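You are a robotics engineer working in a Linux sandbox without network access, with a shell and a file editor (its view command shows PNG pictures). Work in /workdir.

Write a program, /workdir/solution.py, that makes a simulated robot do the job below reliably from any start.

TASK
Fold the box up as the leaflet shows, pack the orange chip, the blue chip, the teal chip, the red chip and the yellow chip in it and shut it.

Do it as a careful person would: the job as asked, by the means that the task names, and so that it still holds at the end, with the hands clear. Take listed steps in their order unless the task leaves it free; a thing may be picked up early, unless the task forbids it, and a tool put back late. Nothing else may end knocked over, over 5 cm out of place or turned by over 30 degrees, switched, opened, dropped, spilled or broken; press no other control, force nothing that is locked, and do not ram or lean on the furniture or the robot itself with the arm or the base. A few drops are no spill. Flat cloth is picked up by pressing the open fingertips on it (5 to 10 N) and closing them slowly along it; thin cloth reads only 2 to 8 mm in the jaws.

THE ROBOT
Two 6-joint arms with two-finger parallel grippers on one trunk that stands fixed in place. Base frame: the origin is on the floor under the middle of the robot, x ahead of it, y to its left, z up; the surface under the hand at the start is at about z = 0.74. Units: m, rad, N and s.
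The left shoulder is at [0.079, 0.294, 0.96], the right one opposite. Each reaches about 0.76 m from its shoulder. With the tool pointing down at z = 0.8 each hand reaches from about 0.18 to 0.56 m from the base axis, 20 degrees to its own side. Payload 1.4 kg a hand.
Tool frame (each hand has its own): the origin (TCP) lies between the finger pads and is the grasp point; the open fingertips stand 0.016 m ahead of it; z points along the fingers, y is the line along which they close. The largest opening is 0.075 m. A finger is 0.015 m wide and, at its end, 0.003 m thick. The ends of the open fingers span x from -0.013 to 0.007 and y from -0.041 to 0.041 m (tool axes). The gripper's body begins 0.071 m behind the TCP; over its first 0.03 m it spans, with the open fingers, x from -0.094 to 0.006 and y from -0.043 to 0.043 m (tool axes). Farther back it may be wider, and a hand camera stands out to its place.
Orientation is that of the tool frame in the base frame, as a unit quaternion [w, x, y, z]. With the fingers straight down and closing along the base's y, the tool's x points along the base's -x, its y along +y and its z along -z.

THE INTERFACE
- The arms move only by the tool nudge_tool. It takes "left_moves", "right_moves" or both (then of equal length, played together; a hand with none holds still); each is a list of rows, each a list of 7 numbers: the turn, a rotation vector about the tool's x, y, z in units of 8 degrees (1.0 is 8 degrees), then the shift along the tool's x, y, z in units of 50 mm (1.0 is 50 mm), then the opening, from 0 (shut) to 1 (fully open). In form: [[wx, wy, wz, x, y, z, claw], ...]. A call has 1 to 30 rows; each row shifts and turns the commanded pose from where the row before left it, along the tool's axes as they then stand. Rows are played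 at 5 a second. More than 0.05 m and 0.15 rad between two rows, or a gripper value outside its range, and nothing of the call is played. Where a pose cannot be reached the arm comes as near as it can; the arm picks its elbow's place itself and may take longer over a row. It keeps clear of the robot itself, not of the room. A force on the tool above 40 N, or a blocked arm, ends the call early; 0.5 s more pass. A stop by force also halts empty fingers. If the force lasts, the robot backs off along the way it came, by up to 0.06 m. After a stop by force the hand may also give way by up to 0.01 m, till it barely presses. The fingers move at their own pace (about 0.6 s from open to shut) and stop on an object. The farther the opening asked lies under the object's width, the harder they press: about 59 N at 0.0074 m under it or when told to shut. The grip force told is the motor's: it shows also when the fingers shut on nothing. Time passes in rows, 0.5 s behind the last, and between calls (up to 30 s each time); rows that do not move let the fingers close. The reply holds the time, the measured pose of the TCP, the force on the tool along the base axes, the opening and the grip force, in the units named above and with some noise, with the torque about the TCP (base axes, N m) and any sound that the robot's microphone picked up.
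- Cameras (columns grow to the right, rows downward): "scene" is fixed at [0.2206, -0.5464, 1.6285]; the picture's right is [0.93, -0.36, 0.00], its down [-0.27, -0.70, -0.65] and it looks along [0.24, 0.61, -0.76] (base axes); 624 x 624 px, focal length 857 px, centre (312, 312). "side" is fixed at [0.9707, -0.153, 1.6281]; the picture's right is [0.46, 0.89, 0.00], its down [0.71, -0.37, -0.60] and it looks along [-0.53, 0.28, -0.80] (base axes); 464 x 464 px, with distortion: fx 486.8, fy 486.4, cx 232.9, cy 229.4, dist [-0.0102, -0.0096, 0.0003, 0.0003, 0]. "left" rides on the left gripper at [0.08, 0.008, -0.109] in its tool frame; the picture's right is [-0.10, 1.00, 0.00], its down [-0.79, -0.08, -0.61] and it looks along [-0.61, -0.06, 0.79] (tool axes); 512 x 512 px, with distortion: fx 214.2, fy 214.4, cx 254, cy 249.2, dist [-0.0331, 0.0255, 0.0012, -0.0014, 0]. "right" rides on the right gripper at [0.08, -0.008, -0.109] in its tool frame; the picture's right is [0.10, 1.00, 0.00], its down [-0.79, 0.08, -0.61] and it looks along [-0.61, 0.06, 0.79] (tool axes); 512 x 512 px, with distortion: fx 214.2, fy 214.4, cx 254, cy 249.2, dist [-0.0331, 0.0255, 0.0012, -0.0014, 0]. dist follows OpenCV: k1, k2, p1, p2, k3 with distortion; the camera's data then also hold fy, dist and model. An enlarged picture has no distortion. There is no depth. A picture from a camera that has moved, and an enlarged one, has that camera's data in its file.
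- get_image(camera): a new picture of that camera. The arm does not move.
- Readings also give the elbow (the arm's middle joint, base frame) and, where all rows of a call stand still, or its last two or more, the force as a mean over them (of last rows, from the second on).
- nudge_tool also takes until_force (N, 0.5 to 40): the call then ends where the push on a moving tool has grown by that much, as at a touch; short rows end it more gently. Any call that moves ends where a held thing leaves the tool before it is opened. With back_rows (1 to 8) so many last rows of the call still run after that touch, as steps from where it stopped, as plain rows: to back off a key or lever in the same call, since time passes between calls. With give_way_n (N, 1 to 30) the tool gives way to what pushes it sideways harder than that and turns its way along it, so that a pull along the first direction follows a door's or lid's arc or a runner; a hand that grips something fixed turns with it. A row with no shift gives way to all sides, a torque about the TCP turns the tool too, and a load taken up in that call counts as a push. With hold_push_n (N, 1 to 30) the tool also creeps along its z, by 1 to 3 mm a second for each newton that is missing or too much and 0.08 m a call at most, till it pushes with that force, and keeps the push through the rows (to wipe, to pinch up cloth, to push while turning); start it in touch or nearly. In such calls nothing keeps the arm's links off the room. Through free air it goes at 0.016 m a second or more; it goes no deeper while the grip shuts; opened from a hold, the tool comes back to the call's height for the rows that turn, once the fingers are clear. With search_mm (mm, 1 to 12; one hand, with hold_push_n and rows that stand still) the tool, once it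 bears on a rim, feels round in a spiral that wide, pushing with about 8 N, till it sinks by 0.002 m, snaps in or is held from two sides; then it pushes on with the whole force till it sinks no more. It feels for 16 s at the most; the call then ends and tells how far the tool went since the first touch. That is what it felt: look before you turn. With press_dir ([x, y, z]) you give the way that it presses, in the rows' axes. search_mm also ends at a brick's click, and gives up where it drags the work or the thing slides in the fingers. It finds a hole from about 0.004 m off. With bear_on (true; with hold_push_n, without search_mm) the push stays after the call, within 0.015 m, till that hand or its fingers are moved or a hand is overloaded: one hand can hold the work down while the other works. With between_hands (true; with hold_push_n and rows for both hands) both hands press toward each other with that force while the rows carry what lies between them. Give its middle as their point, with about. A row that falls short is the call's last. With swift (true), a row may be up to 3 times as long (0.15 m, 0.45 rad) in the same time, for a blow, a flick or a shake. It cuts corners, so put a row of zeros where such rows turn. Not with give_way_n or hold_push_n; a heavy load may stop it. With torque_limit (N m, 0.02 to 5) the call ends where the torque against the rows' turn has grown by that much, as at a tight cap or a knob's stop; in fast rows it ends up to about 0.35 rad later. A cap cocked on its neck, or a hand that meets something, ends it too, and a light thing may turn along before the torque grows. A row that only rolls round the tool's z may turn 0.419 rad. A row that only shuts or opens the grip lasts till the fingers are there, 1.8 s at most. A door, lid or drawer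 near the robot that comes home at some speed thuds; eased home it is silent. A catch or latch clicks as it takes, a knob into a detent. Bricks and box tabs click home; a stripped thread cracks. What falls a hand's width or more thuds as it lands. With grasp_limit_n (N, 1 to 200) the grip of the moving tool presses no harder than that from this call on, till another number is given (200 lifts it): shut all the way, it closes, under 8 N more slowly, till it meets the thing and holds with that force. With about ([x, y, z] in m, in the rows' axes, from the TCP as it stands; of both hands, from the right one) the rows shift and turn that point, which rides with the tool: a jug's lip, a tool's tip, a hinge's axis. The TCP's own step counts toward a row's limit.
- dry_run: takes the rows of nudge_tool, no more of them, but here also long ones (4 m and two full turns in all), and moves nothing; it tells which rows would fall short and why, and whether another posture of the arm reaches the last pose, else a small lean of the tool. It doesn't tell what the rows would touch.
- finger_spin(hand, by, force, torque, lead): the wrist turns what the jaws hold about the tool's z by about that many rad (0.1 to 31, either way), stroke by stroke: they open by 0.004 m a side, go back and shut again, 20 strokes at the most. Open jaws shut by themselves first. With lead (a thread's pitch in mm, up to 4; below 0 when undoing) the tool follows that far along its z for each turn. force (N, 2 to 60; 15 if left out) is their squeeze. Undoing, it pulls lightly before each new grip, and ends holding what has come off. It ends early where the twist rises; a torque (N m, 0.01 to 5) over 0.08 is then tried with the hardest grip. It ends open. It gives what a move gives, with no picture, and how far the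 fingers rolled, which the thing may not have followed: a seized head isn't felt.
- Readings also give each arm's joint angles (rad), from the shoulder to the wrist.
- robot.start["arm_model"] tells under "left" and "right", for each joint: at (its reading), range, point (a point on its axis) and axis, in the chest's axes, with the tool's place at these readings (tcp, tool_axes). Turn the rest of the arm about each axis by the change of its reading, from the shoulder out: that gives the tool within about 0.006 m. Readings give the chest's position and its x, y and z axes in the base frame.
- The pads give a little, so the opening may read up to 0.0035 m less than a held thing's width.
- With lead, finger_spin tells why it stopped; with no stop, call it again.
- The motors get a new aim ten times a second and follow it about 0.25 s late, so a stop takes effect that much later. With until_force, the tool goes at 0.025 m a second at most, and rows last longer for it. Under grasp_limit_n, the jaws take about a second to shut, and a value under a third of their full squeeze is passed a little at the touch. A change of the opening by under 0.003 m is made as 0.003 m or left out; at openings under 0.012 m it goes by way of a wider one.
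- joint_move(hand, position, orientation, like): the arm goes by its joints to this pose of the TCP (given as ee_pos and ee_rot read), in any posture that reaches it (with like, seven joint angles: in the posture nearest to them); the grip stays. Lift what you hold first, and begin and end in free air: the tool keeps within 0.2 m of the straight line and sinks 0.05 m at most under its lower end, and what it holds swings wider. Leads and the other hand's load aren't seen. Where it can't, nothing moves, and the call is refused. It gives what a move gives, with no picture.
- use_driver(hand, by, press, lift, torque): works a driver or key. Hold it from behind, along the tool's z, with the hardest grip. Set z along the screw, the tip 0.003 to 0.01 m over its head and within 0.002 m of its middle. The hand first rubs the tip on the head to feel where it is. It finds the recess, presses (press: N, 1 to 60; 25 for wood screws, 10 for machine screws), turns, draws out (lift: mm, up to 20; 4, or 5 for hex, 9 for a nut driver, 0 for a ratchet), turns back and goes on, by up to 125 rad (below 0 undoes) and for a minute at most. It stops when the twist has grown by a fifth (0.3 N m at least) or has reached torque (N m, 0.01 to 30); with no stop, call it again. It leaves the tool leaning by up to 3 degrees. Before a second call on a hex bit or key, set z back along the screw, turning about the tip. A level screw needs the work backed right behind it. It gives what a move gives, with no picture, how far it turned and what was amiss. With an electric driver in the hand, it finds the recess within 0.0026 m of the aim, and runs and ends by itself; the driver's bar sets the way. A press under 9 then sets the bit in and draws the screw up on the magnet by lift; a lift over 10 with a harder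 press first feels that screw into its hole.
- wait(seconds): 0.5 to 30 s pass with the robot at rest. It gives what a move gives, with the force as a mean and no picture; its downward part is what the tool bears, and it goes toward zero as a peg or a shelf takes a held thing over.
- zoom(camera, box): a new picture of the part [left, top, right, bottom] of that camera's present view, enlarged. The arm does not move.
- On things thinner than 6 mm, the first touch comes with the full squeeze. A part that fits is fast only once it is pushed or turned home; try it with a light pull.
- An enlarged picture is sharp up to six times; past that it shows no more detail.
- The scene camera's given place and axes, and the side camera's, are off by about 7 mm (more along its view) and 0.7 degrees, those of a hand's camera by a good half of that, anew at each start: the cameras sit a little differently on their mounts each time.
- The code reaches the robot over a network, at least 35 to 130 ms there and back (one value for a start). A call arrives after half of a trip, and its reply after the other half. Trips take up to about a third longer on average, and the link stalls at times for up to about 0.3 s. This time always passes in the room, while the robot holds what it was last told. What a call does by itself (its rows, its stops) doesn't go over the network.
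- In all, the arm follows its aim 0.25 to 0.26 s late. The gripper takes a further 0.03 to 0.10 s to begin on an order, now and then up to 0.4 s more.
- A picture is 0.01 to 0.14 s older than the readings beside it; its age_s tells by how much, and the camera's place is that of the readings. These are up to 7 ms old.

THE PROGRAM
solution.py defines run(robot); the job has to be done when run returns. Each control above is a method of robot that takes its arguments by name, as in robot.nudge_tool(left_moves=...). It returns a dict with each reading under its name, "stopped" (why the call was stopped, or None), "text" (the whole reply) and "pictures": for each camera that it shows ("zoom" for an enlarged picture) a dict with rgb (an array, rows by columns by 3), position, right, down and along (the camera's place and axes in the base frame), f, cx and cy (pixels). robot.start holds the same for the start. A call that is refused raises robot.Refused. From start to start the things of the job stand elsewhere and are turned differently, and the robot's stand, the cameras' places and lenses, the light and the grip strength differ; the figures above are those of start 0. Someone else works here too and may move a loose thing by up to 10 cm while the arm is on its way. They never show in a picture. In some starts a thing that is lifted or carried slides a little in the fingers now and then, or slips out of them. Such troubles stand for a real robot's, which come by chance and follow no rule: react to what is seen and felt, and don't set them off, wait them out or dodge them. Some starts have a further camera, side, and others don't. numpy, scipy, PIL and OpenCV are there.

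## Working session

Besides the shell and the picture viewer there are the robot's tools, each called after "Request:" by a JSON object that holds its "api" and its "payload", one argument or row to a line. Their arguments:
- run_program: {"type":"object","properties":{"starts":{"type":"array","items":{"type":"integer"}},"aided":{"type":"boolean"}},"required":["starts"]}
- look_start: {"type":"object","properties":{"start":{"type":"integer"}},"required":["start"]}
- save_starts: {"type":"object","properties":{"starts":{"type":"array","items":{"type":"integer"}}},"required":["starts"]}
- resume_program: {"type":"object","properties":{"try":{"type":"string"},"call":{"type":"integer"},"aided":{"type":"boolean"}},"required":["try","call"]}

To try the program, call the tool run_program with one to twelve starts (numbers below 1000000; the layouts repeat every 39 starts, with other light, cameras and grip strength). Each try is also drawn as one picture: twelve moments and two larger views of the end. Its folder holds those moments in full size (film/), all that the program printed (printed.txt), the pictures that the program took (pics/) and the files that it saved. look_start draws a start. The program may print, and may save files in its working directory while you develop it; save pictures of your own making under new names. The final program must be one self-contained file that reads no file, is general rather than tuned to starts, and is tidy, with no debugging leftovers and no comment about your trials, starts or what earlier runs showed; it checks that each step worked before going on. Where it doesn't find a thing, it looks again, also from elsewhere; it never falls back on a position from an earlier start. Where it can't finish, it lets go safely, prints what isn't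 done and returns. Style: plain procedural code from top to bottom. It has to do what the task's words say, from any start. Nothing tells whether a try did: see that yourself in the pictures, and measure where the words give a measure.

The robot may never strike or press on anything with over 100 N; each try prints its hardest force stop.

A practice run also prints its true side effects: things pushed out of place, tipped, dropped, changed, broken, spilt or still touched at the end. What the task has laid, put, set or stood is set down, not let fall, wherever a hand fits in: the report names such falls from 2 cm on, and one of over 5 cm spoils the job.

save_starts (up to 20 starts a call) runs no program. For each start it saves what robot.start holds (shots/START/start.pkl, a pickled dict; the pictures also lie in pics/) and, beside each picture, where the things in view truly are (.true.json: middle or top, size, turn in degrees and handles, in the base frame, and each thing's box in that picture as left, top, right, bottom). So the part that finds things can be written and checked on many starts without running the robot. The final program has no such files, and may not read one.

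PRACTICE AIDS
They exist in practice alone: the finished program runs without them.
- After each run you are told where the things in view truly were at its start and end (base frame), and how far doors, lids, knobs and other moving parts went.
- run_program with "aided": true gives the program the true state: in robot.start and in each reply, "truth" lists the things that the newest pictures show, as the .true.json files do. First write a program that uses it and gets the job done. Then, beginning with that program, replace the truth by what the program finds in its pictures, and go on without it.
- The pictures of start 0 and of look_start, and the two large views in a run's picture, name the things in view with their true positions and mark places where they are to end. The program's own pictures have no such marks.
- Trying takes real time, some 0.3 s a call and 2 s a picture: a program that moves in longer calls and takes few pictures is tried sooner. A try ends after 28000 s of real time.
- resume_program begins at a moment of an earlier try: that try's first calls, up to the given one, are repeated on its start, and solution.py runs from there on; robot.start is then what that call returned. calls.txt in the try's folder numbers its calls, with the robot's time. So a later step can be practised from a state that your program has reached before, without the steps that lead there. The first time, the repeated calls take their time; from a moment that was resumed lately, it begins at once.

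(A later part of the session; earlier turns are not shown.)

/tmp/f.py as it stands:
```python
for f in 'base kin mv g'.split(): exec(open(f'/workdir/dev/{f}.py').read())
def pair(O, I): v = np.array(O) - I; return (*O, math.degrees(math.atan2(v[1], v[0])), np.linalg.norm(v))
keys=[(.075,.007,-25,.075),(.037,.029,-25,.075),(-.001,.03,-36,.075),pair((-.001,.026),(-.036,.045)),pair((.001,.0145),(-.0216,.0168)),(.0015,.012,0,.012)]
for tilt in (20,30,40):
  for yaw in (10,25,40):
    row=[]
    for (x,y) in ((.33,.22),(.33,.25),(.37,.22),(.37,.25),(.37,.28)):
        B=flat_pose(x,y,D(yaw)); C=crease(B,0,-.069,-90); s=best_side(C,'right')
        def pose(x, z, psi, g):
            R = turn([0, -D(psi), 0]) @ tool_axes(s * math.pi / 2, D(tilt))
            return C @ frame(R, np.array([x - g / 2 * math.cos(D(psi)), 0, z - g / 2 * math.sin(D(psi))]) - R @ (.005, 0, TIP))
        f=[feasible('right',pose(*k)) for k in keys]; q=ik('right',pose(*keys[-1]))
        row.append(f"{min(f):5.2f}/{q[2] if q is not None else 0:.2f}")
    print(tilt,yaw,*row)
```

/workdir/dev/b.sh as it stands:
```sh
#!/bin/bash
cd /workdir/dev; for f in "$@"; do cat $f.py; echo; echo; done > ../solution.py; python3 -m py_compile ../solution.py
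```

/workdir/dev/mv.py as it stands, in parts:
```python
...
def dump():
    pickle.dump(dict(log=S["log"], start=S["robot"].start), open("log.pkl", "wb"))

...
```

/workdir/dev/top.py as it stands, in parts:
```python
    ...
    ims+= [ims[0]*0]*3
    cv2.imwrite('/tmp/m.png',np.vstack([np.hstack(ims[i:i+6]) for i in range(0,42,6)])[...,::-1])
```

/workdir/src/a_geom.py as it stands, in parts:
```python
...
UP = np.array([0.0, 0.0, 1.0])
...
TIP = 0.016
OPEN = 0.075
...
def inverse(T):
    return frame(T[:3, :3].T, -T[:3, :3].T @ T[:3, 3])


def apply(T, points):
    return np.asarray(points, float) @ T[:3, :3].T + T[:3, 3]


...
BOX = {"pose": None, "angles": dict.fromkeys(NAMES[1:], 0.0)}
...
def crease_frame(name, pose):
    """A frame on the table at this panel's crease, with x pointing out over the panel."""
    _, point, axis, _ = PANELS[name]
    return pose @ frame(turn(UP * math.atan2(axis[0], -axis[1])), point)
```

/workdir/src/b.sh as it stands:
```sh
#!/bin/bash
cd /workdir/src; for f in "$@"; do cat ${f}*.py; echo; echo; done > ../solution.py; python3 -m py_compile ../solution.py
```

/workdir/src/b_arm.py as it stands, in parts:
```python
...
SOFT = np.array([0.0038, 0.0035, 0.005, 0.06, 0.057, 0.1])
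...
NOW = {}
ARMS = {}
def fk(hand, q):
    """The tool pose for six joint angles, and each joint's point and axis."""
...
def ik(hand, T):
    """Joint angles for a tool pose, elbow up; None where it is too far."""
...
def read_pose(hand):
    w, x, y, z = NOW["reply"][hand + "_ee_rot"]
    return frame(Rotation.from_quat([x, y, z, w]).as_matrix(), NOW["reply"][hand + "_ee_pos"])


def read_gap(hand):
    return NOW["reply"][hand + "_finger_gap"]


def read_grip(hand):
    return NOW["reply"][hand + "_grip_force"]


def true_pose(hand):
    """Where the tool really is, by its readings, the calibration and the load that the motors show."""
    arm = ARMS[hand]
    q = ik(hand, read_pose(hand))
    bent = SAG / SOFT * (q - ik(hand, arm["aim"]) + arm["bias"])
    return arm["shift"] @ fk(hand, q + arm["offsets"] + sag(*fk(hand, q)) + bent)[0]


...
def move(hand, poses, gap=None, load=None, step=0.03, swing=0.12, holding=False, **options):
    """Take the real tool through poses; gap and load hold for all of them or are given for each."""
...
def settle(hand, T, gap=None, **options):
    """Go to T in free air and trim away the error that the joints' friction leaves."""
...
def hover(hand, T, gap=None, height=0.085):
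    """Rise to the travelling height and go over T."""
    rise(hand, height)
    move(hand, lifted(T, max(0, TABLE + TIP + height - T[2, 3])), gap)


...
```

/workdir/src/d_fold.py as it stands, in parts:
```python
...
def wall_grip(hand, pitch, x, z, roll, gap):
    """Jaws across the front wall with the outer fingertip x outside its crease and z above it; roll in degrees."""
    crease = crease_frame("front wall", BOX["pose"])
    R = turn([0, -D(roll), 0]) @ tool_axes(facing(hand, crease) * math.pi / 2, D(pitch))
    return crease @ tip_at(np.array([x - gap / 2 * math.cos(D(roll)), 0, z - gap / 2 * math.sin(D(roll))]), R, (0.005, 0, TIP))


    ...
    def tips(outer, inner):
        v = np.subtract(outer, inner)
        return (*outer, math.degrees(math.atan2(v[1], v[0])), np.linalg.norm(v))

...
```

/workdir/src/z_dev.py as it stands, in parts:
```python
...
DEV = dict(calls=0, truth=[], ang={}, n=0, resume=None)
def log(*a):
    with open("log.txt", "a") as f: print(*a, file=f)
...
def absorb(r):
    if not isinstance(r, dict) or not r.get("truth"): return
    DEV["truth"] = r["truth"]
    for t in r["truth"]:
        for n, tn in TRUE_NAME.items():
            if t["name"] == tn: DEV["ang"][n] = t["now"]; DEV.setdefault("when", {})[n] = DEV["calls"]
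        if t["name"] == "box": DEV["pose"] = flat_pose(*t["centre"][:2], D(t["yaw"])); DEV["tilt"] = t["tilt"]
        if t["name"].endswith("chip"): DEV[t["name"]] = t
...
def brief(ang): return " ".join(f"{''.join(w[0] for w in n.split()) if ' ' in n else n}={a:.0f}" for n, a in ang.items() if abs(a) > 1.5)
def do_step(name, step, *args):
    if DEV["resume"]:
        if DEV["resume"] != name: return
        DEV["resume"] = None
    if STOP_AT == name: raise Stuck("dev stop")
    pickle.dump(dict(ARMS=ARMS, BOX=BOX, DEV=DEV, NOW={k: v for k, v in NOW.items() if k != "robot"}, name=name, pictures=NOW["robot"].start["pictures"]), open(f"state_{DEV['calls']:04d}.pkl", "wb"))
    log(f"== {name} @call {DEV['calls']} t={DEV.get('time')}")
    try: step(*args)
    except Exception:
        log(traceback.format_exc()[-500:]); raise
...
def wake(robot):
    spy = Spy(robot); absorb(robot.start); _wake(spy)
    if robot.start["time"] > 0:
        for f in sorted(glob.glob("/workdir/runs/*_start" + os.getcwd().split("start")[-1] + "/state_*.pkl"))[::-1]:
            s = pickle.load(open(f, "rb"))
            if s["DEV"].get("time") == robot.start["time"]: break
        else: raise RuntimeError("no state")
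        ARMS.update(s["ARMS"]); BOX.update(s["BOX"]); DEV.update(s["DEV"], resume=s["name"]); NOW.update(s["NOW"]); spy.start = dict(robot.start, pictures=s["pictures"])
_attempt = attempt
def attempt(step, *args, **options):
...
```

Request:
{"api": "run_program", "payload": {
  "starts": [12,9,35,4],
  "aided": true
}}

```text
start 12: the program ran to its end; ended at 1531 s after 804 calls; force stops 1, the hardest at 40 N; side effects: none; picture: runs/079_start12/film.png
truly, at the start (base frame, m): box middle [0.392, 0.09, 0.741], turned 3.0 degrees; orange chip middle [0.257, -0.189, 0.757], turned -89.0 degrees; box inside top [0.392, 0.092, 0.743], turned 3.0 degrees; blue chip middle [0.297, -0.281, 0.757], turned -94.0 degrees; teal chip middle [0.345, -0.193, 0.757], turned -92.0 degrees; red chip middle [0.385, -0.284, 0.757], turned -88.0 degrees; yellow chip middle [0.433, -0.196, 0.757], turned -95.0 degrees; chip board middle [0.343, -0.238, 0.744], turned -92.0 degrees; box left front ear middle [0.278, -0.011, 0.741], turned to -0.0 degrees (shut 90.0, open 0.0); box left side middle [0.273, 0.083, 0.741], turned to 0.0 degrees (shut 90.0, open 0.0); box front wall middle [0.397, -0.002, 0.741], turned to -0.0 degrees (shut 90.0, open 0.0); box wall top middle [0.398, -0.028, 0.741], turned to -0.0 degrees (shut 90.0, open 0.0); box inner wall middle [0.4, -0.053, 0.741], turned to 0.0 degrees (shut 90.0, open 0.0); box left back ear middle [0.268, 0.174, 0.741], turned to 0.0 degrees (shut 90.0, open 0.0); yellow cloth middle [0.461, -0.409, 0.757], its own corners [[0.449, -0.427, 0.754], [0.337, -0.405, 0.749], [0.501, -0.349, 0.741], [0.576, -0.455, 0.741]], 28% lying open; box back wall middle [0.386, 0.182, 0.741], turned to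 -0.0 degrees (shut 90.0, open 0.0)
truly, at the end (base frame, m): box middle [0.4, 0.219, 0.742], turned -16.0 degrees; orange chip middle [0.257, -0.189, 0.757], turned -89.0 degrees; box inside top [0.4, 0.221, 0.743], turned -16.0 degrees; blue chip middle [0.297, -0.281, 0.757], turned -94.0 degrees; teal chip middle [0.345, -0.193, 0.757], turned -92.0 degrees; red chip middle [0.385, -0.284, 0.757], turned -88.0 degrees; yellow chip middle [0.433, -0.196, 0.757], turned -95.0 degrees; box left lid wing middle [0.354, 0.42, 0.757], turned to 65.8 degrees (shut 90.0, open 0.0); chip board middle [0.343, -0.238, 0.744], turned -92.0 degrees; yellow cloth middle [0.461, -0.409, 0.757], its own corners [[0.449, -0.427, 0.754], [0.337, -0.405, 0.749], [0.501, -0.349, 0.741], [0.576, -0.455, 0.741]], 28% lying open; box lid flap middle [0.471, 0.469, 0.742], turned to 0.8 degrees (shut 90.0, open 0.0); box lid middle [0.449, 0.391, 0.741], turned to 0.0 degrees (shut 90.0, open 0.0); box left back ear middle [0.349, 0.303, 0.765], turned to 86.7 degrees (shut 90.0, open 0.0); box back wall middle [0.425, 0.307, 0.742], turned to -0.1 degrees (shut 90.0, open 0.0); box right lid wing middle [0.539, 0.368, 0.758], turned to 86.4 degrees (shut 90.0, open 0.0); box left side middle [0.307, 0.246, 0.764], turned to 88.7 degrees (shut 90.0, open 0.0)
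truly, parts that move: box left front ear turns from 90 (shut) to 0 (open) degrees: -0 at the start, -4.9 to 143.7 on the way, 89.6 at the end; box left side turns from 90 (shut) to 0 (open) degrees: 0 at the start, 0 to 136.8 on the way, 88.7 at the end; box front wall turns from 90 (shut) to 0 (open) degrees: -0 at the start, -0.2 to 90.7 on the way, 89.4 at the end; box wall top turns from 90 (shut) to 0 (open) degrees: -0 at the start, -0 to 118.6 on the way, 81.6 at the end; box inner wall turns from 90 (shut) to 0 (open) degrees: 0 at the start, -1.2 to 110 on the way, 97.4 at the end; box left back ear turns from 90 (shut) to 0 (open) degrees: 0 at the start, -4.9 to 147.2 on the way, 86.7 at the end; box back wall turns from 90 (shut) to 0 (open) degrees: -0 at the start, -0.6 to 0.7 on the way, -0.1 at the end; box lid flap turns from 90 (shut) to 0 (open) degrees: 0 at the start, 0 to 0.9 on the way, 0.8 at the end
Stopped: the left wing does not stay folded. Not done: crease the wings and the flap, raise the back wall, put the box ready, pack the orange chip, pack the blue chip, pack the teal chip, pack the red chip, pack the yellow chip, shut the lid.

start 9: the program ran to its end; ended at 1994 s after 1114 calls; force stops 0; side effects: none; picture: runs/079_start9/film.png
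truly, at the start (base frame, m): box middle [0.411, 0.204, 0.741], turned 15.0 degrees; orange chip middle [0.607, -0.206, 0.757], turned 100.0 degrees; box inside top [0.41, 0.205, 0.743], turned 15.0 degrees; blue chip middle [0.552, -0.122, 0.757], turned 95.0 degrees; teal chip middle [0.52, -0.217, 0.757], turned 97.0 degrees; red chip middle [0.465, -0.133, 0.757], turned 101.0 degrees; yellow chip middle [0.432, -0.228, 0.757], turned 94.0 degrees; blue work shorts middle [0.399, -0.669, 0.773], its own corners (two of the hem, then the upper outer ends) [[0.353, -0.659, 0.741], [0.362, -0.788, 0.741], [0.466, -0.787, 0.746], [0.492, -0.639, 0.742]], the middle of its top edge [0.419, -0.745, 0.741], 18% lying open; box left front ear middle [0.32, 0.082, 0.741], turned to -0.0 degrees (shut 90.0, open 0.0); box left side middle [0.295, 0.173, 0.741], turned to 0.0 degrees (shut 90.0, open 0.0); box front wall middle [0.434, 0.115, 0.741], turned to -0.0 degrees (shut 90.0, open 0.0); box wall top middle [0.441, 0.09, 0.741], turned to -0.0 degrees (shut 90.0, open 0.0); box inner wall middle [0.447, 0.065, 0.741], turned to 0.0 degrees (shut 90.0, open 0.0); box left back ear middle [0.272, 0.261, 0.741], turned to 0.0 degrees (shut 90.0, open 0.0); box back wall middle [0.387, 0.292, 0.741], turned to -0.0 degrees (shut 90.0, open 0.0); box left lid wing middle [0.259, 0.35, 0.741], turned to 0.0 degrees (shut 90.0, open 0.0)
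truly, at the end (base frame, m): box middle [0.366, 0.084, 0.741], turned -28.0 degrees; orange chip middle [0.332, 0.141, 0.751], turned 150.0 degrees; box inside top [0.367, 0.085, 0.743], turned -28.0 degrees; blue chip middle [0.436, 0.087, 0.751], turned 155.0 degrees; teal chip middle [0.384, 0.115, 0.751], turned 152.0 degrees; red chip middle [0.326, 0.079, 0.751], turned 151.0 degrees; yellow chip middle [0.384, 0.048, 0.751], turned 151.0 degrees; yellow cloth middle [0.561, -0.359, 0.757], its own corners [[0.549, -0.377, 0.754], [0.437, -0.355, 0.749], [0.601, -0.299, 0.741], [0.676, -0.405, 0.741]], 28% lying open; chip board middle [0.514, -0.172, 0.744], turned 97.0 degrees; box left lid wing middle [0.341, 0.241, 0.817], turned to 71.4 degrees (shut 90.0, open 0.0); box lid flap middle [0.438, 0.216, 0.875], turned to 86.3 degrees (shut 90.0, open 0.0); box right front ear middle [0.395, -0.007, 0.765], turned to 89.6 degrees (shut 90.0, open 0.0); box lid middle [0.433, 0.207, 0.808], turned to 54.9 degrees (shut 90.0, open 0.0); box wall top middle [0.335, 0.025, 0.787], turned to 85.0 degrees (shut 90.0, open 0.0); box front wall middle [0.333, 0.023, 0.764], turned to 89.4 degrees (shut 90.0, open 0.0); box inner wall middle [0.336, 0.029, 0.765], turned to 94.0 degrees (shut 90.0, open 0.0)
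truly, parts that move: box left front ear turns from 90 (shut) to 0 (open) degrees: -0 at the start, -11.1 to 142.9 on the way, 89.6 at the end; box left side turns from 90 (shut) to 0 (open) degrees: 0 at the start, 0 to 139.8 on the way, 88.9 at the end; box front wall turns from 90 (shut) to 0 (open) degrees: -0 at the start, -0.3 to 91 on the way, 89.4 at the end; box wall top turns from 90 (shut) to 0 (open) degrees: -0 at the start, -0 to 123.7 on the way, 85 at the end; box inner wall turns from 90 (shut) to 0 (open) degrees: 0 at the start, -1.2 to 111.2 on the way, 94 at the end; box left back ear turns from 90 (shut) to 0 (open) degrees: 0 at the start, -11.1 to 142.1 on the way, 84.5 at the end; box back wall turns from 90 (shut) to 0 (open) degrees: -0 at the start, -0.5 to 90.8 on the way, 20.3 at the end; box left lid wing turns from 90 (shut) to 0 (open) degrees: 0 at the start, 0 to 137.6 on the way, 71.4 at the end
Stopped: the lid does not stay shut. Not done: shut the lid.

start 35: the program ran to its end; ended at 1026 s after 611 calls; force stops 2, the hardest at 43 N; side effects: none; picture: runs/079_start35/film.png
truly, at the start (base frame, m): box middle [0.501, 0.303, 0.741], turned 7.0 degrees; orange chip middle [0.437, 0.019, 0.757], turned -82.0 degrees; box inside top [0.501, 0.305, 0.743], turned 7.0 degrees; blue chip middle [0.488, -0.067, 0.757], turned -87.0 degrees; teal chip middle [0.525, 0.026, 0.757], turned -85.0 degrees; red chip middle [0.576, -0.06, 0.757], turned -81.0 degrees; yellow chip middle [0.613, 0.034, 0.757], turned -88.0 degrees; box left front ear middle [0.395, 0.194, 0.741], turned to -0.0 degrees (shut 90.0, open 0.0); box left side middle [0.383, 0.288, 0.741], turned to 0.0 degrees (shut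 90.0, open 0.0); blue work shorts middle [0.499, -0.519, 0.773], its own corners (two of the hem, then the upper outer ends) [[0.453, -0.509, 0.741], [0.462, -0.638, 0.741], [0.567, -0.637, 0.746], [0.592, -0.489, 0.742]], the middle of its top edge [0.519, -0.595, 0.741], 18% lying open; box left back ear middle [0.371, 0.378, 0.741], turned to 0.0 degrees (shut 90.0, open 0.0); box front wall middle [0.513, 0.212, 0.741], turned to -0.0 degrees (shut 90.0, open 0.0); box wall top middle [0.516, 0.187, 0.741], turned to -0.0 degrees (shut 90.0, open 0.0); box inner wall middle [0.519, 0.161, 0.741], turned to 0.0 degrees (shut 90.0, open 0.0); box back wall middle [0.489, 0.394, 0.741], turned to -0.0 degrees (shut 90.0, open 0.0); box left lid wing middle [0.369, 0.469, 0.741], turned to 0.0 degrees (shut 90.0, open 0.0)
truly, at the end (base frame, m): box middle [0.355, 0.236, 0.742], turned 21.0 degrees; orange chip middle [0.437, 0.019, 0.757], turned -82.0 degrees; box inside top [0.355, 0.237, 0.743], turned 21.0 degrees; blue chip middle [0.488, -0.067, 0.757], turned -87.0 degrees; teal chip middle [0.525, 0.026, 0.757], turned -85.0 degrees; red chip middle [0.576, -0.06, 0.757], turned -81.0 degrees; yellow chip middle [0.613, 0.034, 0.757], turned -88.0 degrees; box lid flap middle [0.262, 0.479, 0.741], turned to 0.0 degrees (shut 90.0, open 0.0); box right lid wing middle [0.392, 0.444, 0.742], turned to 0.3 degrees (shut 90.0, open 0.0); box lid middle [0.292, 0.402, 0.742], turned to -0.0 degrees (shut 90.0, open 0.0); box right back ear middle [0.398, 0.325, 0.765], turned to 83.4 degrees (shut 90.0, open 0.0); box back wall middle [0.322, 0.321, 0.742], turned to 0.0 degrees (shut 90.0, open 0.0); box left lid wing middle [0.189, 0.366, 0.742], turned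 to 0.5 degrees (shut 90.0, open 0.0); box left back ear middle [0.263, 0.275, 0.765], turned to 82.2 degrees (shut 90.0, open 0.0); blue work shorts middle [0.499, -0.519, 0.773], its own corners (two of the hem, then the upper outer ends) [[0.453, -0.509, 0.741], [0.462, -0.638, 0.741], [0.567, -0.637, 0.746], [0.592, -0.489, 0.742]], the middle of its top edge [0.519, -0.595, 0.741], 18% lying open; box right side middle [0.446, 0.27, 0.764], turned to 88.3 degrees (shut 90.0, open 0.0)
truly, parts that move: box left front ear turns from 90 (shut) to 0 (open) degrees: -0 at the start, -6.2 to 141.1 on the way, 89.6 at the end; box left side turns from 90 (shut) to 0 (open) degrees: 0 at the start, 0 to 137.4 on the way, 88.3 at the end; box left back ear turns from 90 (shut) to 0 (open) degrees: 0 at the start, -6.2 to 139.9 on the way, 82.2 at the end; box front wall turns from 90 (shut) to 0 (open) degrees: -0 at the start, -0.1 to 96.1 on the way, 89.7 at the end; box wall top turns from 90 (shut) to 0 (open) degrees: -0 at the start, -0.1 to 119.3 on the way, 70 at the end; box inner wall turns from 90 (shut) to 0 (open) degrees: 0 at the start, -1.3 to 110.1 on the way, 107.9 at the end; box back wall turns from 90 (shut) to 0 (open) degrees: -0 at the start, -3.4 to 0.4 on the way, 0 at the end; box left lid wing turns from 90 (shut) to 0 (open) degrees: 0 at the start, 0 to 0.6 on the way, 0.5 at the end
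Stopped: the tabs did not click into their slots. Not done: fold the front wall, crease the wings and the flap, raise the back wall, put the box ready, pack the orange chip, pack the blue chip, pack the teal chip, pack the red chip, pack the yellow chip, shut the lid.

start 4: the program ran to its end; ended at 964 s after 583 calls; force stops 1, the hardest at 40 N; side effects: none; picture: runs/079_start4/film.png
truly, at the start (base frame, m): box middle [0.483, 0.149, 0.741], turned -13.0 degrees; orange chip middle [0.401, -0.157, 0.757], turned -88.0 degrees; box inside top [0.483, 0.15, 0.743], turned -13.0 degrees; blue chip middle [0.443, -0.248, 0.757], turned -93.0 degrees; teal chip middle [0.489, -0.159, 0.757], turned -91.0 degrees; red chip middle [0.531, -0.25, 0.757], turned -87.0 degrees; yellow chip middle [0.577, -0.161, 0.757], turned -94.0 degrees; box left front ear middle [0.346, 0.082, 0.741], turned to -0.0 degrees (shut 90.0, open 0.0); box left side middle [0.366, 0.174, 0.741], turned to 0.0 degrees (shut 90.0, open 0.0); box inner wall middle [0.452, 0.009, 0.741], turned to 0.0 degrees (shut 90.0, open 0.0); box wall top middle [0.457, 0.034, 0.741], turned to -0.0 degrees (shut 90.0, open 0.0); box front wall middle [0.463, 0.059, 0.741], turned to -0.0 degrees (shut 90.0, open 0.0); chip board middle [0.488, -0.204, 0.744], turned -91.0 degrees; box left back ear middle [0.386, 0.263, 0.741], turned to 0.0 degrees (shut 90.0, open 0.0); box right front ear middle [0.578, 0.031, 0.741], turned to -0.0 degrees (shut 90.0, open 0.0); box back wall middle [0.503, 0.238, 0.741], turned to -0.0 degrees (shut 90.0, open 0.0)
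truly, at the end (base frame, m): box middle [0.33, 0.245, 0.742], turned 23.0 degrees; orange chip middle [0.401, -0.157, 0.757], turned -88.0 degrees; box inside top [0.33, 0.246, 0.743], turned 23.0 degrees; blue chip middle [0.443, -0.248, 0.757], turned -93.0 degrees; teal chip middle [0.489, -0.159, 0.757], turned -91.0 degrees; red chip middle [0.531, -0.25, 0.757], turned -87.0 degrees; yellow chip middle [0.577, -0.161, 0.757], turned -94.0 degrees; box right lid wing middle [0.359, 0.454, 0.742], turned to 0.7 degrees (shut 90.0, open 0.0); box lid flap middle [0.228, 0.484, 0.742], turned to 0.5 degrees (shut 90.0, open 0.0); box lid middle [0.26, 0.408, 0.742], turned to -0.0 degrees (shut 90.0, open 0.0); box right back ear middle [0.369, 0.336, 0.765], turned to 82.3 degrees (shut 90.0, open 0.0); chip board middle [0.488, -0.204, 0.744], turned -91.0 degrees; box back wall middle [0.294, 0.329, 0.742], turned to 0.0 degrees (shut 90.0, open 0.0); box left lid wing middle [0.159, 0.368, 0.742], turned to 0.7 degrees (shut 90.0, open 0.0); box right side middle [0.42, 0.283, 0.764], turned to 88.3 degrees (shut 90.0, open 0.0); box left back ear middle [0.238, 0.279, 0.765], turned to 85.0 degrees (shut 90.0, open 0.0)
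truly, parts that move: box left front ear turns from 90 (shut) to 0 (open) degrees: -0 at the start, -6.7 to 143 on the way, 89.6 at the end; box left side turns from 90 (shut) to 0 (open) degrees: 0 at the start, 0 to 137.6 on the way, 88.3 at the end; box inner wall turns from 90 (shut) to 0 (open) degrees: 0 at the start, -1.4 to 109.2 on the way, 107.9 at the end; box wall top turns from 90 (shut) to 0 (open) degrees: -0 at the start, -0 to 116.1 on the way, 70 at the end; box front wall turns from 90 (shut) to 0 (open) degrees: -0 at the start, -0.1 to 90.6 on the way, 89.7 at the end; box left back ear turns from 90 (shut) to 0 (open) degrees: 0 at the start, -6.6 to 144.6 on the way, 85 at the end; box right front ear turns from 90 (shut) to 0 (open) degrees: -0 at the start, -6 to 133.4 on the way, 89.6 at the end; box back wall turns from 90 (shut) to 0 (open) degrees: -0 at the start, -0.5 to 0.5 on the way, 0 at the end
Stopped: the tabs did not click into their slots. Not done: fold the front wall, crease the wings and the flap, raise the back wall, put the box ready, pack the orange chip, pack the blue chip, pack the teal chip, pack the red chip, pack the yellow chip, shut the lid.
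```

```bash
cd /workdir/runs; ls | tail -4
```

```text
079_start12
079_start35
079_start4
079_start9
```

```bash
cd /workdir/runs; for n in 12 9; do echo "#### $n"; sed 's/roll_up://; s/  */ /g; s/\[0\./[./; s/ 0\.\([0-9]*\) *\]/ .\1]/' 079_start$n/log.txt | tr -d "'" | cut -c1-190 | grep -v "^ *File\|Traceback\|^ *raise\|try:\|\^\^"; done
```

```text
#### 12
== find the blank @call 0 t=None
cal llllllllllrrrrrrrrrrrrrrllllll [3, 2, 1, 1, 2, 2, 2, 2, 1, 2, 2, 3, 2, 2, 3, 1, 3, 1, 3, 4, 2, 2, 3, 3, 2, 1, 2, 3, 1, 1]
 left [-0.5 -0.4 -0.4 -1.9 -2.8 -2.3] [-4. 4.] [-0.1 0.1 0.2 -1.5 0.8 -2.3]
 right [-0.1 0.1 -0.5 -0.9 -2.4 .1] [-5. 6.] [-0.2 0.3 0.2 1.8 3.8 2.5]
== fold the sides @call 96 t=107.8
105 slide [] at [.366 .278] 11 moved [-16. 189.] 
115 False [right side 13] at [.364 .278] 10 
125 False [right side 31] at [.355 .276] 10 moved [-9. -0.] 
137 True [right side 74] at [.35 .276] 9 moved [-5. 1.] 
149 True [right side 82] at [.349 .275] 9 
159 carry [] at [.368 .394] -44 moved [-1. -9.] 
170 False [left side 12] at [.365 .396] -44 moved [-4. -1.] 
180 False [left side 29] at [.365 .397] -44 
193 True [left side 75] at [.364 .397] -44 
 > 198 stopped in row 3 (left hand): the force on the tool passed its limit at 40 N (the readings are from after the stop); the commanded
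 BLOCKED roll_up stopped in row 3 (left hand): the force on the tool passed its limit at 40 N (the readings [643, 306]
204 roll_up [left side 74] at [.362 .399] -44 
216 True [left side 81] at [.36 .4] -44 
== fold the ears @call 216 t=367.0
228 sweep_ear [right back ear 56] at [.359 .401] -44 
239 sweep_ear [right back ear 84] at [.36 .4] -44 
252 sweep_ear [left back ear 66] at [.36 .4] -44 
264 sweep_ear [left back ear 88] at [.359 .401] -44 
274 carry [] at [.387 .284] 21 moved [-11. 9.] 
286 sweep_ear [right front ear 50] at [.387 .285] 21 
298 sweep_ear [right front ear 81] at [.388 .285] 21 
310 sweep_ear [left front ear 52] at [.387 .285] 20 
321 sweep_ear [left front ear 86] at [.385 .283] 20 
330 square_up [right side 82] at [.385 .283] 20 
338 square_up [left side 82] at [.384 .282] 20 
== crease the wall top @call 338 t=617.2
349 False [wall top 5] at [.386 .282] 20 
360 False [wall top 13] at [.386 .285] 21 
371 False [wall top 22] at [.387 .284] 21 
381 False [wall top 32] at [.387 .286] 21 
393 True [wall top 70] at [.388 .286] 21 
== fold the front wall @call 393 t=715.0
403 carry [] at [.345 .23] 21 moved [-2. -5.] 
407 [front wall 0] at [.345 .23] 21 
457 wrap_wall [front wall 90, wall top 70, inner wall 108] at [.351 .228] 21 moved [ 5. -4.] fw=90 wt=70 iw=108 rs=88 rfe=90 rbe=83 ls=88 lfe=90 lbe=87
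 > 463 heard: click, click
469 seat_tabs [front wall 89, wall top 81, inner wall 98] at [.357 .216] 21 moved [ 1. -13.] fw=89 wt=81 iw=98 rs=89 rfe=90 rbe=83 ls=89 lfe=90 lbe=87
== crease the wings and the flap @call 469 t=833.6
479 carry [] at [.374 .229] -9 moved [ 4. -0.] 
489 False [right wing 0] at [.375 .229] -9 
499 False [right wing 0] at [.376 .229] -9 
509 False [right wing 1] at [.377 .229] -10 
519 False [right wing 3] at [.378 .229] -10 
530 False [right wing 10] at [.38 .229] -10 
541 False [right wing 29] at [.376 .227] -9 moved [-4. -3.] 
553 True [right wing 59] at [.376 .227] -10 
565 True [right wing 59] at [.366 .223] -6 moved [-9. -6.] 
577 True [right wing 72] at [.364 .223] -6 
589 True [right wing 72] at [.362 .222] -5 
601 True [right wing 84] at [.359 .222] -5 
613 True [right wing 87] at [.357 .221] -5 
624 False [left wing 0] at [.356 .219] -7 
635 False [left wing 0] at [.357 .217] -9 
646 False [left wing 0] at [.358 .213] -11 moved [ 2. -4.] 
657 False [left wing 2] at [.359 .21] -13 moved [ 2. -3.] 
667 False [left wing 2] at [.364 .207] -15 moved [ 6. -2.] 
677 False [left wing 2] at [.37 .203] -17 moved [ 7. -2.] 
687 False [left wing 8] at [.38 .2] -19 moved [10. 0.] 
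697 carry [] at [.377 .224] -12 moved [ 8. -5.] 
708 False [left wing 9] at [.387 .22] -15 moved [11. -2.] 
719 False [left wing 10] at [.399 .218] -17 moved [12. 1.] 
729 carry [] at [.372 .23] -12 
741 False [left wing 23] at [.38 .228] -15 moved [ 8. -0.] 
754 True [left wing 36] at [.39 .218] -21 moved [12. -7.] 
 BLOCKED roll_up the left hand cannot reach [.39 0.42 .78] [670, 622]
766 roll_up [left wing 66] at [.411 .203] -31 moved [25. -6.] 
776 carry [] at [.382 .222] -13 moved [13. -6.] 
788 True [left wing 66] at [.391 .221] -14 moved [9. 1.] 
800 True [left wing 66] at [.4 .219] -16 moved [9. 0.] 
 curl("left wing", 0.037, 85, 143, FOR_LID)
<run_path>.Stuck: the left wing does not stay folded

#### 9
== find the blank @call 0 t=None
cal llllllllllrrrrrrrrrrrrrrllllll [2, 3, 2, 1, 2, 2, 1, 1, 1, 1, 2, 2, 2, 3, 1, 3, 2, 3, 5, 3, 1, 3, 4, 3, 2, 2, 2, 4, 2, 1]
 left [ 0.1 -0.6 0.2 0.8 1. 1.9] [ 8. -2.] [-0.3 -0.2 -0.2 -0.1 1.6 -0.4]
 right [-0.2 -0.4 0. -1.8 -1.8 2.8] [-4. 3.] [ 0.2 0.1 -0. 1.4 0. .9]
== fold the sides @call 96 t=99.2
105 slide [] at [.37 .276] 18 moved [-21. 80.] 
116 False [right side 11] at [.371 .276] 18 
126 False [right side 30] at [.367 .275] 18 moved [-4. 0.] 
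138 True [right side 75] at [.368 .276] 18 
150 True [right side 81] at [.368 .275] 18 
160 carry [] at [.367 .395] -44 moved [-2. -9.] 
171 False [left side 11] at [.365 .398] -44 moved [-4. 1.] 
181 False [left side 28] at [.365 .398] -44 
194 True [left side 75] at [.363 .399] -44 
207 True [left side 83] at [.364 .399] -44 
== fold the ears @call 207 t=336.3
219 sweep_ear [right back ear 49] at [.362 .399] -44 
230 sweep_ear [right back ear 84] at [.364 .398] -44 
243 sweep_ear [left back ear 56] at [.363 .398] -44 
255 sweep_ear [left back ear 85] at [.362 .399] -44 
265 carry [] at [.389 .282] 20 moved [-9. 6.] 
277 sweep_ear [right front ear 44] at [.389 .282] 21 
289 sweep_ear [right front ear 82] at [.39 .282] 21 
301 sweep_ear [left front ear 48] at [.39 .284] 20 
313 sweep_ear [left front ear 85] at [.389 .282] 19 
322 square_up [right side 81] at [.389 .282] 19 
331 square_up [left side 84] at [.388 .282] 19 
== crease the wall top @call 331 t=576.9
341 False [wall top 5] at [.391 .283] 19 moved [ 3. -0.] 
354 False [wall top 5] at [.399 .291] 18 moved [10. 5.] 
365 False [wall top 9] at [.406 .302] 15 moved [10. 8.] 
376 False [wall top 13] at [.414 .312] 13 moved [10. 8.] 
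386 carry [] at [.404 .277] 21 moved [ 3. -4.] 
396 False [wall top 24] at [.406 .275] 21 
406 False [wall top 34] at [.405 .278] 21 moved [0. 3.] 
418 True [wall top 69] at [.406 .277] 21 
== fold the front wall @call 418 t=721.0
428 carry [] at [.347 .231] 20 moved [ 0. -4.] 
432 [front wall 0] at [.347 .231] 20 
480 wrap_wall [front wall 90, wall top 70, inner wall 107] at [.351 .224] 20 moved [ 1. -8.] fw=90 wt=70 iw=107 rs=88 rfe=90 rbe=83 ls=88 lfe=90 lbe=84
 > 486 heard: click, click
492 seat_tabs [front wall 89, wall top 82, inner wall 97] at [.353 .22] 20 moved [ 1. -4.] fw=89 wt=82 iw=97 rs=89 rfe=90 rbe=83 ls=89 lfe=90 lbe=84
== crease the wings and the flap @call 492 t=829.8
502 carry [] at [.371 .23] -10 
512 False [right wing 7] at [.373 .231] -10 
523 False [right wing 29] at [.372 .231] -10 
533 False [right wing 40] at [.373 .231] -10 
543 False [right wing 46] at [.374 .231] -10 
555 True [right wing 69] at [.375 .231] -10 
567 True [right wing 70] at [.376 .231] -10 
579 True [right wing 78] at [.377 .231] -10 
591 True [right wing 81] at [.378 .23] -10 
603 True [right wing 86] at [.378 .23] -10 
614 False [left wing 5] at [.376 .229] -11 
625 False [left wing 6] at [.381 .23] -12 moved [5. 2.] 
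636 False [left wing 11] at [.386 .229] -14 moved [5. 0.] 
647 False [left wing 17] at [.398 .227] -16 moved [12. 1.] 
657 False [left wing 34] at [.401 .223] -20 moved [ 4. -3.] 
667 carry [] at [.372 .231] -11 
679 True [left wing 66] at [.38 .232] -13 moved [8. 3.] 
691 True [left wing 74] at [.38 .231] -14 
703 True [left wing 79] at [.381 .23] -14 
715 True [left wing 80] at [.384 .228] -14 moved [ 3. -1.] 
727 True [left wing 80] at [.388 .225] -16 moved [ 5. -2.] 
739 True [left wing 82] at [.39 .223] -16 
751 True [left wing 82] at [.394 .22] -17 moved [ 5. -2.] 
763 True [left wing 82] at [.397 .217] -18 moved [ 4. -2.] 
775 True [left wing 82] at [.4 .214] -19 moved [ 4. -2.] 
785 carry [] at [.37 .231] -11 
796 False [flap 13] at [.37 .229] -11 
806 False [flap 34] at [.368 .212] -11 moved [ 1. -17.] 
818 True [flap 67] at [.368 .212] -11 
== raise the back wall @call 818 t=1565.9
828 carry [] at [.391 .247] -1 moved [ 1. -3.] 
840 tip_back [back wall 39, lid -0] at [.392 .238] -1 moved [ 1. -9.] fw=89 wt=85 iw=94 bw=39 flap=67 rs=89 rfe=90 rbe=85 rw=85 ls=89 lfe=90 lbe=85 lw=82
== put the box ready @call 840 t=1617.5
850 carry [] at [.366 .187] -26 moved [ 2. -2.] 
854 [] at [.366 .187] -26 
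== pack the orange chip @call 854 t=1641.5
878 put_chip [] at [.366 .187] -26 
 orange [-44. 33. 10.]
== pack the blue chip @call 878 t=1667.8
900 put_chip [] at [.366 .187] -26 
 blue [ 255. -157. 13.]
 BLOCKED put_chip the fingers missed the chip [909]
913 put_chip [] at [.366 .187] -26 
 blue [266. -98. 7.]
935 put_chip [] at [.366 .187] -26 
 blue [267. -98. 7.]
956 put_chip [] at [.366 .187] -26 
 blue [44. 35. 10.]
== pack the teal chip @call 956 t=1749.7
985 put_chip [] at [.366 .187] -26 
 teal [-0. 37. 10.]
== pack the red chip @call 985 t=1783.5
1006 put_chip [] at [.366 .187] -26 
 red [-33. -23. 10.]
== pack the yellow chip @call 1006 t=1806.3
1027 put_chip [] at [.366 .187] -26 
 yellow [ 32. -23. 10.]
== shut the lid @call 1027 t=1830.1
1053 lower_lid [back wall 49?, lid 23] at [.366 .146] -27 moved [ 18. -37.] fw=89 wt=85 iw=94 bw=49 lid=23 flap=67 rs=89 rfe=90 rbe=92 rw=85 ls=89 lfe=90 lbe=86 lw=74
1079 lower_lid [back wall 44?, lid 36] at [.371 .096] -30 moved [ 27. -42.] fw=89 wt=85 iw=94 bw=44 lid=36 flap=68 rs=89 rfe=90 rbe=89 rw=85 ls=89 lfe=90 lbe=85 lw=71
1110 lower_lid [back wall 20?, lid 58?] at [.366 .084] -28 moved [ 2. -13.] fw=89 wt=85 iw=94 bw=20 lid=58 flap=86 rs=89 rfe=90 rbe=84 rw=72 ls=89 lfe=90 lbe=84 lw=71
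<run_path>.Stuck: the lid does not stay shut
```

```bash
cd /workdir/runs; for n in 35 4; do echo "#### $n"; sed 's/roll_up://; s/  */ /g; s/ at \[[^]]*\] [-0-9]*//; s/moved//; s/fw=.*//' 079_start$n/log.txt | tr -d "'[]" | cut -c1-100 | grep -v "^ *File\|Traceback\|^ *raise\|try:\|\^\^" | tr '\n' '|' ; echo; done; cd ../src; cat > ../dev/vm.py <<'E'
import sys,pickle,cv2,numpy as np
# vm.py cols size files... -> /tmp/m.png montage of dumped views
cols,size=int(sys.argv[1]),int(sys.argv[2]); ims=[]
for f in sys.argv[3:]:
    d=pickle.load(open(f,'rb')); im=cv2.resize(d['view']['rgb'],(size,size),interpolation=cv2.INTER_AREA); cv2.putText(im,f.split('start')[-1].replace('/views/',':')[:-4],(2,14),0,.5,(255,255,0),1); ims.append(im)
ims+=[ims[0]*0]*(-len(ims)%cols)
cv2.imwrite('/tmp/m.png',np.vstack([np.hstack(ims[i:i+cols]) for i in range(0,len(ims),cols)])[...,::-1])
E
cd ../runs; python3 ../dev/vm.py 4 400 079_start9/views/{0116,0138,0230,0301,0418,0492,0603,0840}.pkl 079_start12/views/{0125,0286,0457,0553}.pkl
```

```text
#### 35
== find the blank @call 0 t=None|cal llllllllllrrrrrrrrrrrrrrllllll 3, 2, 2, 2, 2, 2, 2, 2, 3, 1, 2, 3, 1, 3, 3, 2, 2, 3, 2, 2, 3, 1,| left  0.7 -0.6 0.5 3.1 1.3 -1.8 19. -3. -0.1 -0.2 -0.3 6.6 -5. 2.7| right  0.5 0.1 -0.2 0.1 -0.5 2.3 -2. 6. -0. -0.1 -0.1 -2.7 -1.9 3.1|== fold the sides @call 96 t=93.7|105 slide   -135. 14. | > 109 stopped in row 3 (left hand): the force on the tool passed its limit at 40 N (the readings ar| BLOCKED roll_up stopped in row 3 (left hand): the force on the tool passed its limit at 40 N (the r|115 roll_up right side 1 |126 False right side 12 |136 False right side 29 |148 True right side 73   3. -0. |160 True right side 82 |170 carry   -3. -6. |181 False left side 0  -5. -3. |192 False left side 1  -14. -13. |202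 carry  |212 False left side 11 |222 False left side 30 |234 True left side 75 |246 True left side 82 |== fold the ears @call 246 t=391.1|258 sweep_ear right back ear 58 |270 sweep_ear right back ear 84 |283 sweep_ear left back ear 54 |295 sweep_ear left back ear 83 |305 carry    3. -4. |317 sweep_ear right front ear 52 |328 sweep_ear right front ear 84 |340 sweep_ear left front ear 51 |352 sweep_ear left front ear 84 |361 square_up right side 82 |370 square_up left side 82 |== crease the wall top @call 370 t=638.1|381 False wall top 5 |392 False wall top 6  11. 6. |404 False wall top 11  9. 5. |416 False wall top 12  8. 6. |426 carry    6. -6. |437 False wall top 23   2. -2. |449 True wall top 70 |== fold the front wall @call 449 t=774.0|459 carry    2. -3. |463 front wall 1 | > 496 stopped in row 2 (right hand): the force on the tool passed its limit at 43 N (the readings a| BLOCKED wrap_wall stopped in row 2 (right hand): the force on the tool passed its limit at 43 N (th|505 wrap_wall front wall 53, wall top 71, inner wall 23   2. -8. |509 front wall 53 |559 wrap_wall front wall 90, wall top 70, inner wall 108   5. -5. |571 seat_tabs front wall 90, wall top 70, inner wall 108  0. 3. |583 seat_tabs front wall 90, wall top 70, inner wall 108  -0. 5. |595 seat_tabs front wall 90, wall top 70, inner wall 108 |607 seat_tabs front wall 90, wall top 70, inner wall 108  0. 3. |<run_path>.Stuck: the tabs did not click into their slots||
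#### 4
== find the blank @call 0 t=None|cal llllllllllrrrrrrrrrrrrrrllllll 2, 3, 2, 1, 2, 2, 2, 2, 3, 1, 1, 5, 2, 2, 1, 2, 2, 3, 3, 7, 3, 3,| left  0.4 -0.8 -0.1 -1.7 0.3 0.5 -3. 2. -0.4 -0.1 -0.1 -0. 0.8 -3. | right  1.5 0.5 -0.2 3.3 1.7 -1.3 12. 2.  0.3 0. 0.1 -1. -0.5 2.4|== fold the sides @call 96 t=97.7| > 100 stopped in row 10 (left hand): the force on the tool passed its limit at 40 N (the readings a| BLOCKED slide stopped in row 10 (left hand): the force on the tool passed its limit at 40 N (the re|106 slide   -38. 33. |115 slide   -92. 70. |124 slide   -19. 4. |135 False right side 12 |145 False right side 28  -16. 2. |157 True right side 77 |169 True right side 82 |179 carry   -1. -6. |190 False left side 5  -4. -1. |201 False left side 23 |213 True left side 70 |225 True left side 82 |== fold the ears @call 225 t=365.5|237 sweep_ear right back ear 59 |248 sweep_ear right back ear 84 |261 sweep_ear left back ear 65 |273 sweep_ear left back ear 86 |283 carry   -4. -2. |295 sweep_ear right front ear 53 |307 sweep_ear right front ear 79 |320 sweep_ear left front ear 52 |332 sweep_ear left front ear 85 |341 square_up right side 82 |349 square_up left side 82 |== crease the wall top @call 349 t=607.3|360 False wall top 5 |371 False wall top 13  2. 3. |381 False wall top 22  1. 5. |391 False wall top 28  1. 4. |404 True wall top 68  0. 3. |== fold the front wall @call 404 t=701.3|414 carry    1. -7. |418 front wall 0 |468 wrap_wall front wall 53, wall top 61, inner wall 54   -0. -23. |478 carry   -7. -1. |482 front wall 52 |531 wrap_wall front wall 90, wall top 70, inner wall 108  -2. -5. |543 seat_tabs front wall 90, wall top 70, inner wall 108  0. 5. |555 seat_tabs front wall 90, wall top 70, inner wall 108  -0. 4. |567 seat_tabs front wall 90, wall top 70, inner wall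 108  -0. 4. |579 seat_tabs front wall 90, wall top 70, inner wall 108  -0. 7. |<run_path>.Stuck: the tabs did not click into their slots||
```

View /tmp/m.png

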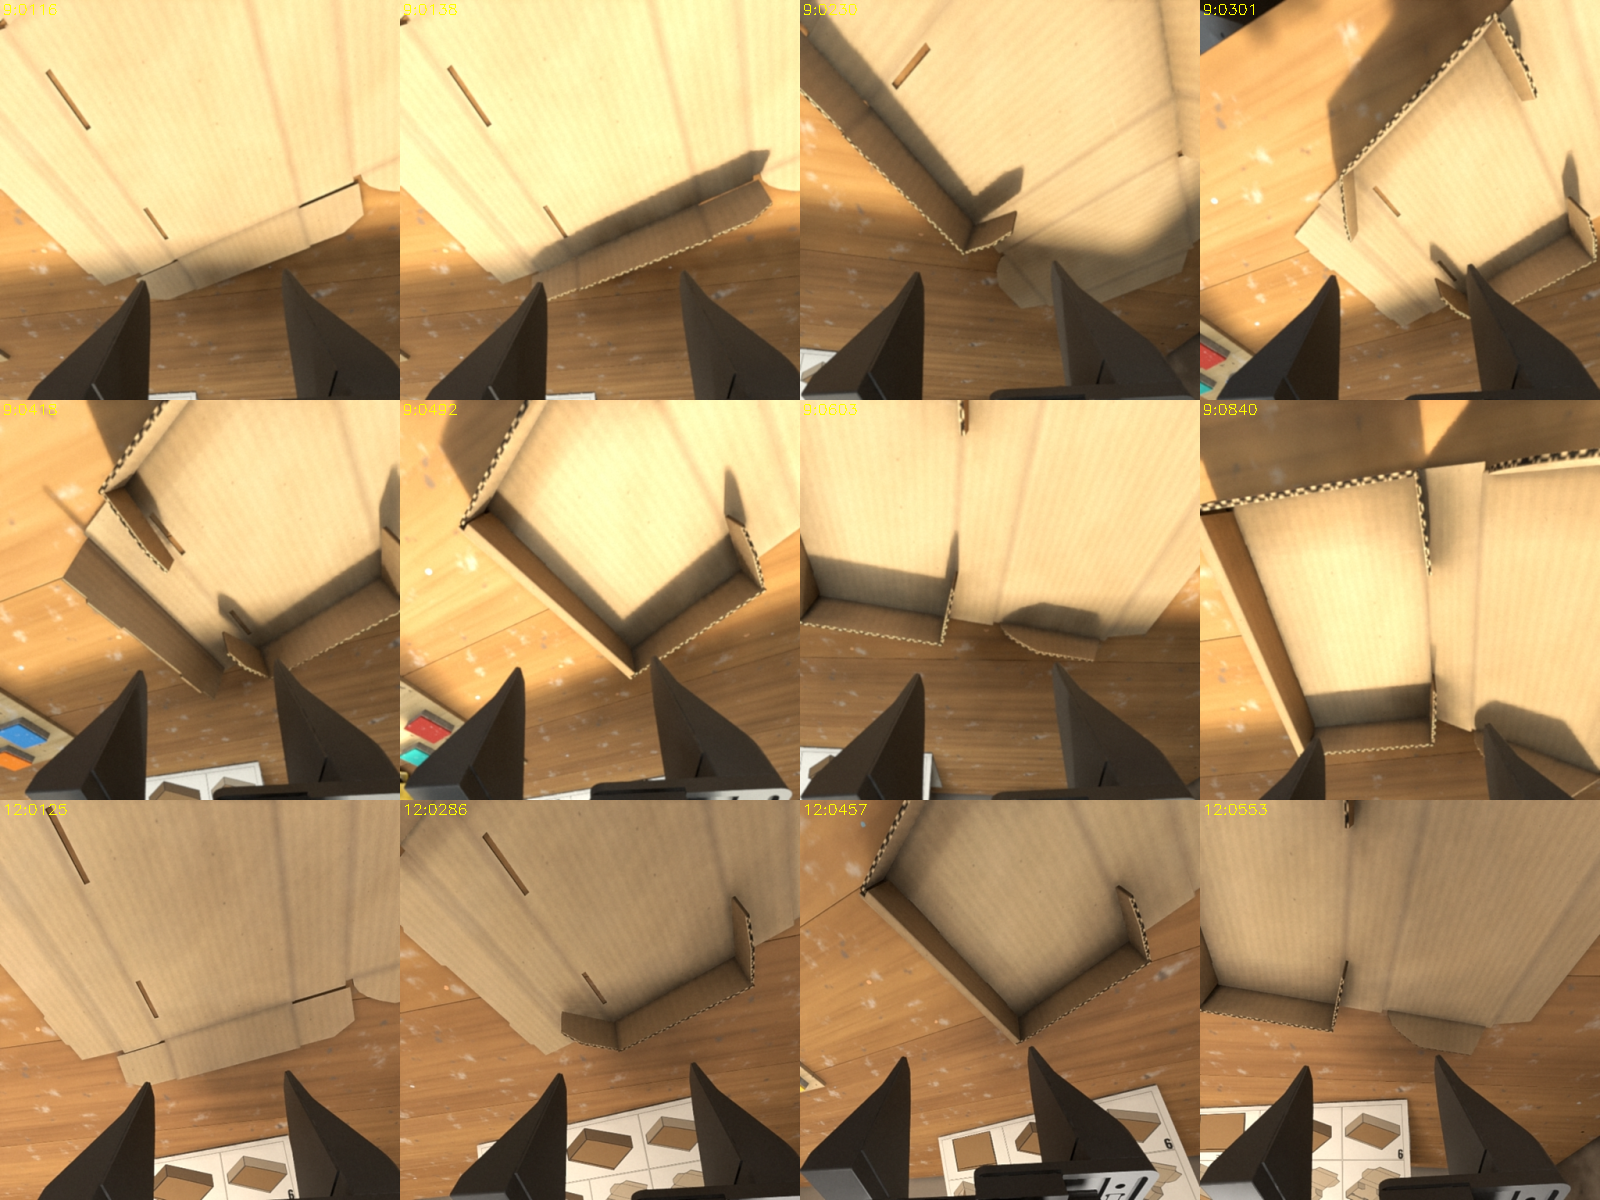

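```bash
cd /workdir/src; python3 - <<'E'
s=open('z_dev.py').read()
old=s[s.index('        for f in sorted(glob.glob'):s.index('_attempt = attempt')]
new='''        states = [pickle.load(open(f, "rb")) for f in sorted(glob.glob("/workdir/runs/*_start" + os.getcwd().split("start")[-1] + "/state_*.pkl"))[::-1][:400]]
        s = min((s for s in states if s["DEV"].get("time")), key=lambda s: abs(s["DEV"]["time"] - robot.start["time"]))
        ARMS.update(s["ARMS"]); BOX.update(s["BOX"]); DEV.update(s["DEV"], resume=s["name"]); NOW.update(s["NOW"]); spy.start = dict(robot.start, pictures=s["pictures"])
        if abs(s["DEV"]["time"] - robot.start["time"]) > .01:
            log("inexact resume"); r = robot.start; NOW["reply"] = r
            for h, a in ARMS.items():
                a.update(aim=read_pose(h), gap=min(read_gap(h), OPEN), trim=a["bias"]); spy.joint_move(hand=h, position=r[h + "_ee_pos"], orientation=r[h + "_ee_rot"], like=r[h + "_joint angles"])
            absorb(r); BOX["pose"] = DEV["pose"]; BOX["angles"].update(DEV["ang"])
def keep(rgb):
    DEV["shown"] = DEV.get("shown", 0) + 1; cv2.imwrite(f"s{DEV['shown']:02d}.png", rgb[..., ::-1])
def show(hand, box=(130, 90, 380, 340)): keep(NOW["robot"].zoom(camera=hand, box=list(box))["pictures"]["zoom"]["rgb"])
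def spring(h):
    q = ik(h, read_pose(h)); T, J = fk(h, q); tau = (q - ik(h, ARMS[h]["aim"]) + ARMS[h]["bias"]) / SOFT
    p = apply(T, (0, 0, TIP)); M = np.array([np.r_[np.cross(a, p - o), a] for o, a in J]); w = np.array([1, 1, 1, 5, 5, 5.])
    return np.linalg.lstsq(np.r_[M * w[:, None], np.c_[np.zeros((3, 3)), np.eye(3) * 3]], np.r_[tau * w, 0, 0, 0], rcond=None)[0][:3]
def tell(tag, h, name, *names):
    C = crease_frame(name, DEV["pose"]); T = inverse(C) @ true_pose(h); g = read_gap(h); tips = sorted((apply(T, (.004, k * g / 2, TIP)) * 1000 for k in (1, -1)), key=lambda p: p[0])
    log("  ", tag, "I", tips[0][::2].round(1), "O", tips[1][::2].round(1), "psi", round(math.degrees(math.atan2(T[0, 2], -T[2, 2]))), "F", (C[:3, :3].T @ spring(h))[::2].round(), round(NOW["reply"][h + "_contact_force"][2]), "G", round(read_grip(h)), f"g{g*1000:.1f}", *[DEV["ang"].get(n) for n in (name, *names)], f"tilt{DEV['tilt']}" if DEV["tilt"] else "")
'''
s=s.replace(old,new)
s=s.replace('''    pickle.dump(dict(ARMS=ARMS, BOX=BOX, DEV=DEV, NOW={k: v for k, v in NOW.items() if k != "robot"}, name=name, pictures=NOW["robot"].start["pictures"]), open(f"state_{DEV['calls']:04d}.pkl", "wb"))
''','''    DEV["step"] = name; save_state()
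''')
s=s.replace('def do_step(','''def save_state():
    pics = {k: dict(p, rgb=np.zeros((len(p["rgb"]), 1, 3), np.uint8)) for k, p in NOW["robot"].start["pictures"].items()}
    pickle.dump(dict(ARMS=ARMS, BOX=BOX, DEV=DEV, NOW={k: v for k, v in NOW.items() if k != "robot"}, name=DEV["step"], pictures=pics), open(f"state_{DEV['calls']:04d}.pkl", "wb"))
_look = look
def look(*a, **k):
    r = _look(*a, **k); save_state(); return r
def do_step(''')
open('z_dev.py','w').write(s)
E
cat > x1.py <<'E'
def run(robot):
    wake(robot); DEV["step"] = DEV["resume"]
    def grip(z): return wall_grip("left", 0, -0.003, z, 0, 0)
    def t(tag): tell(tag, "left", "front wall", "wall top", "inner wall")
    for G, z in ((14, .025), (200, .025), (200, .012)):
        look("front wall", "wall top", "inner wall")
        hover("left", grip(z), 0.03); settle("left", grip(0.06)); move("left", [grip(z)] * 2); t("in")
        move("left", [grip(z)] * 4, 0, grasp_limit_n=G); t(G)
        for force in (10, 20, 26):
            move("left", [grip(z - .003)] * 3, 0, (force * UP, (0.005, 0, TIP))); t(force)
        show("left", (150, 120, 350, 320))
        move("left", [grip(z - .003)] * 4, 0.02, grasp_limit_n=200); t("open")
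        if NOW["clicks"] > 1: break
E
./b.sh a_ b_ c_cam d_ e_ y_truth z_ x1; sed -n '555,560p' ../runs/079_start35/calls.txt
```

```text
555 954.2 s nudge_tool
556 955.4 s nudge_tool
557 955.5 s dry_run
558 958.2 s nudge_tool
559 958.3 s zoom
560 960.2 s nudge_tool
```

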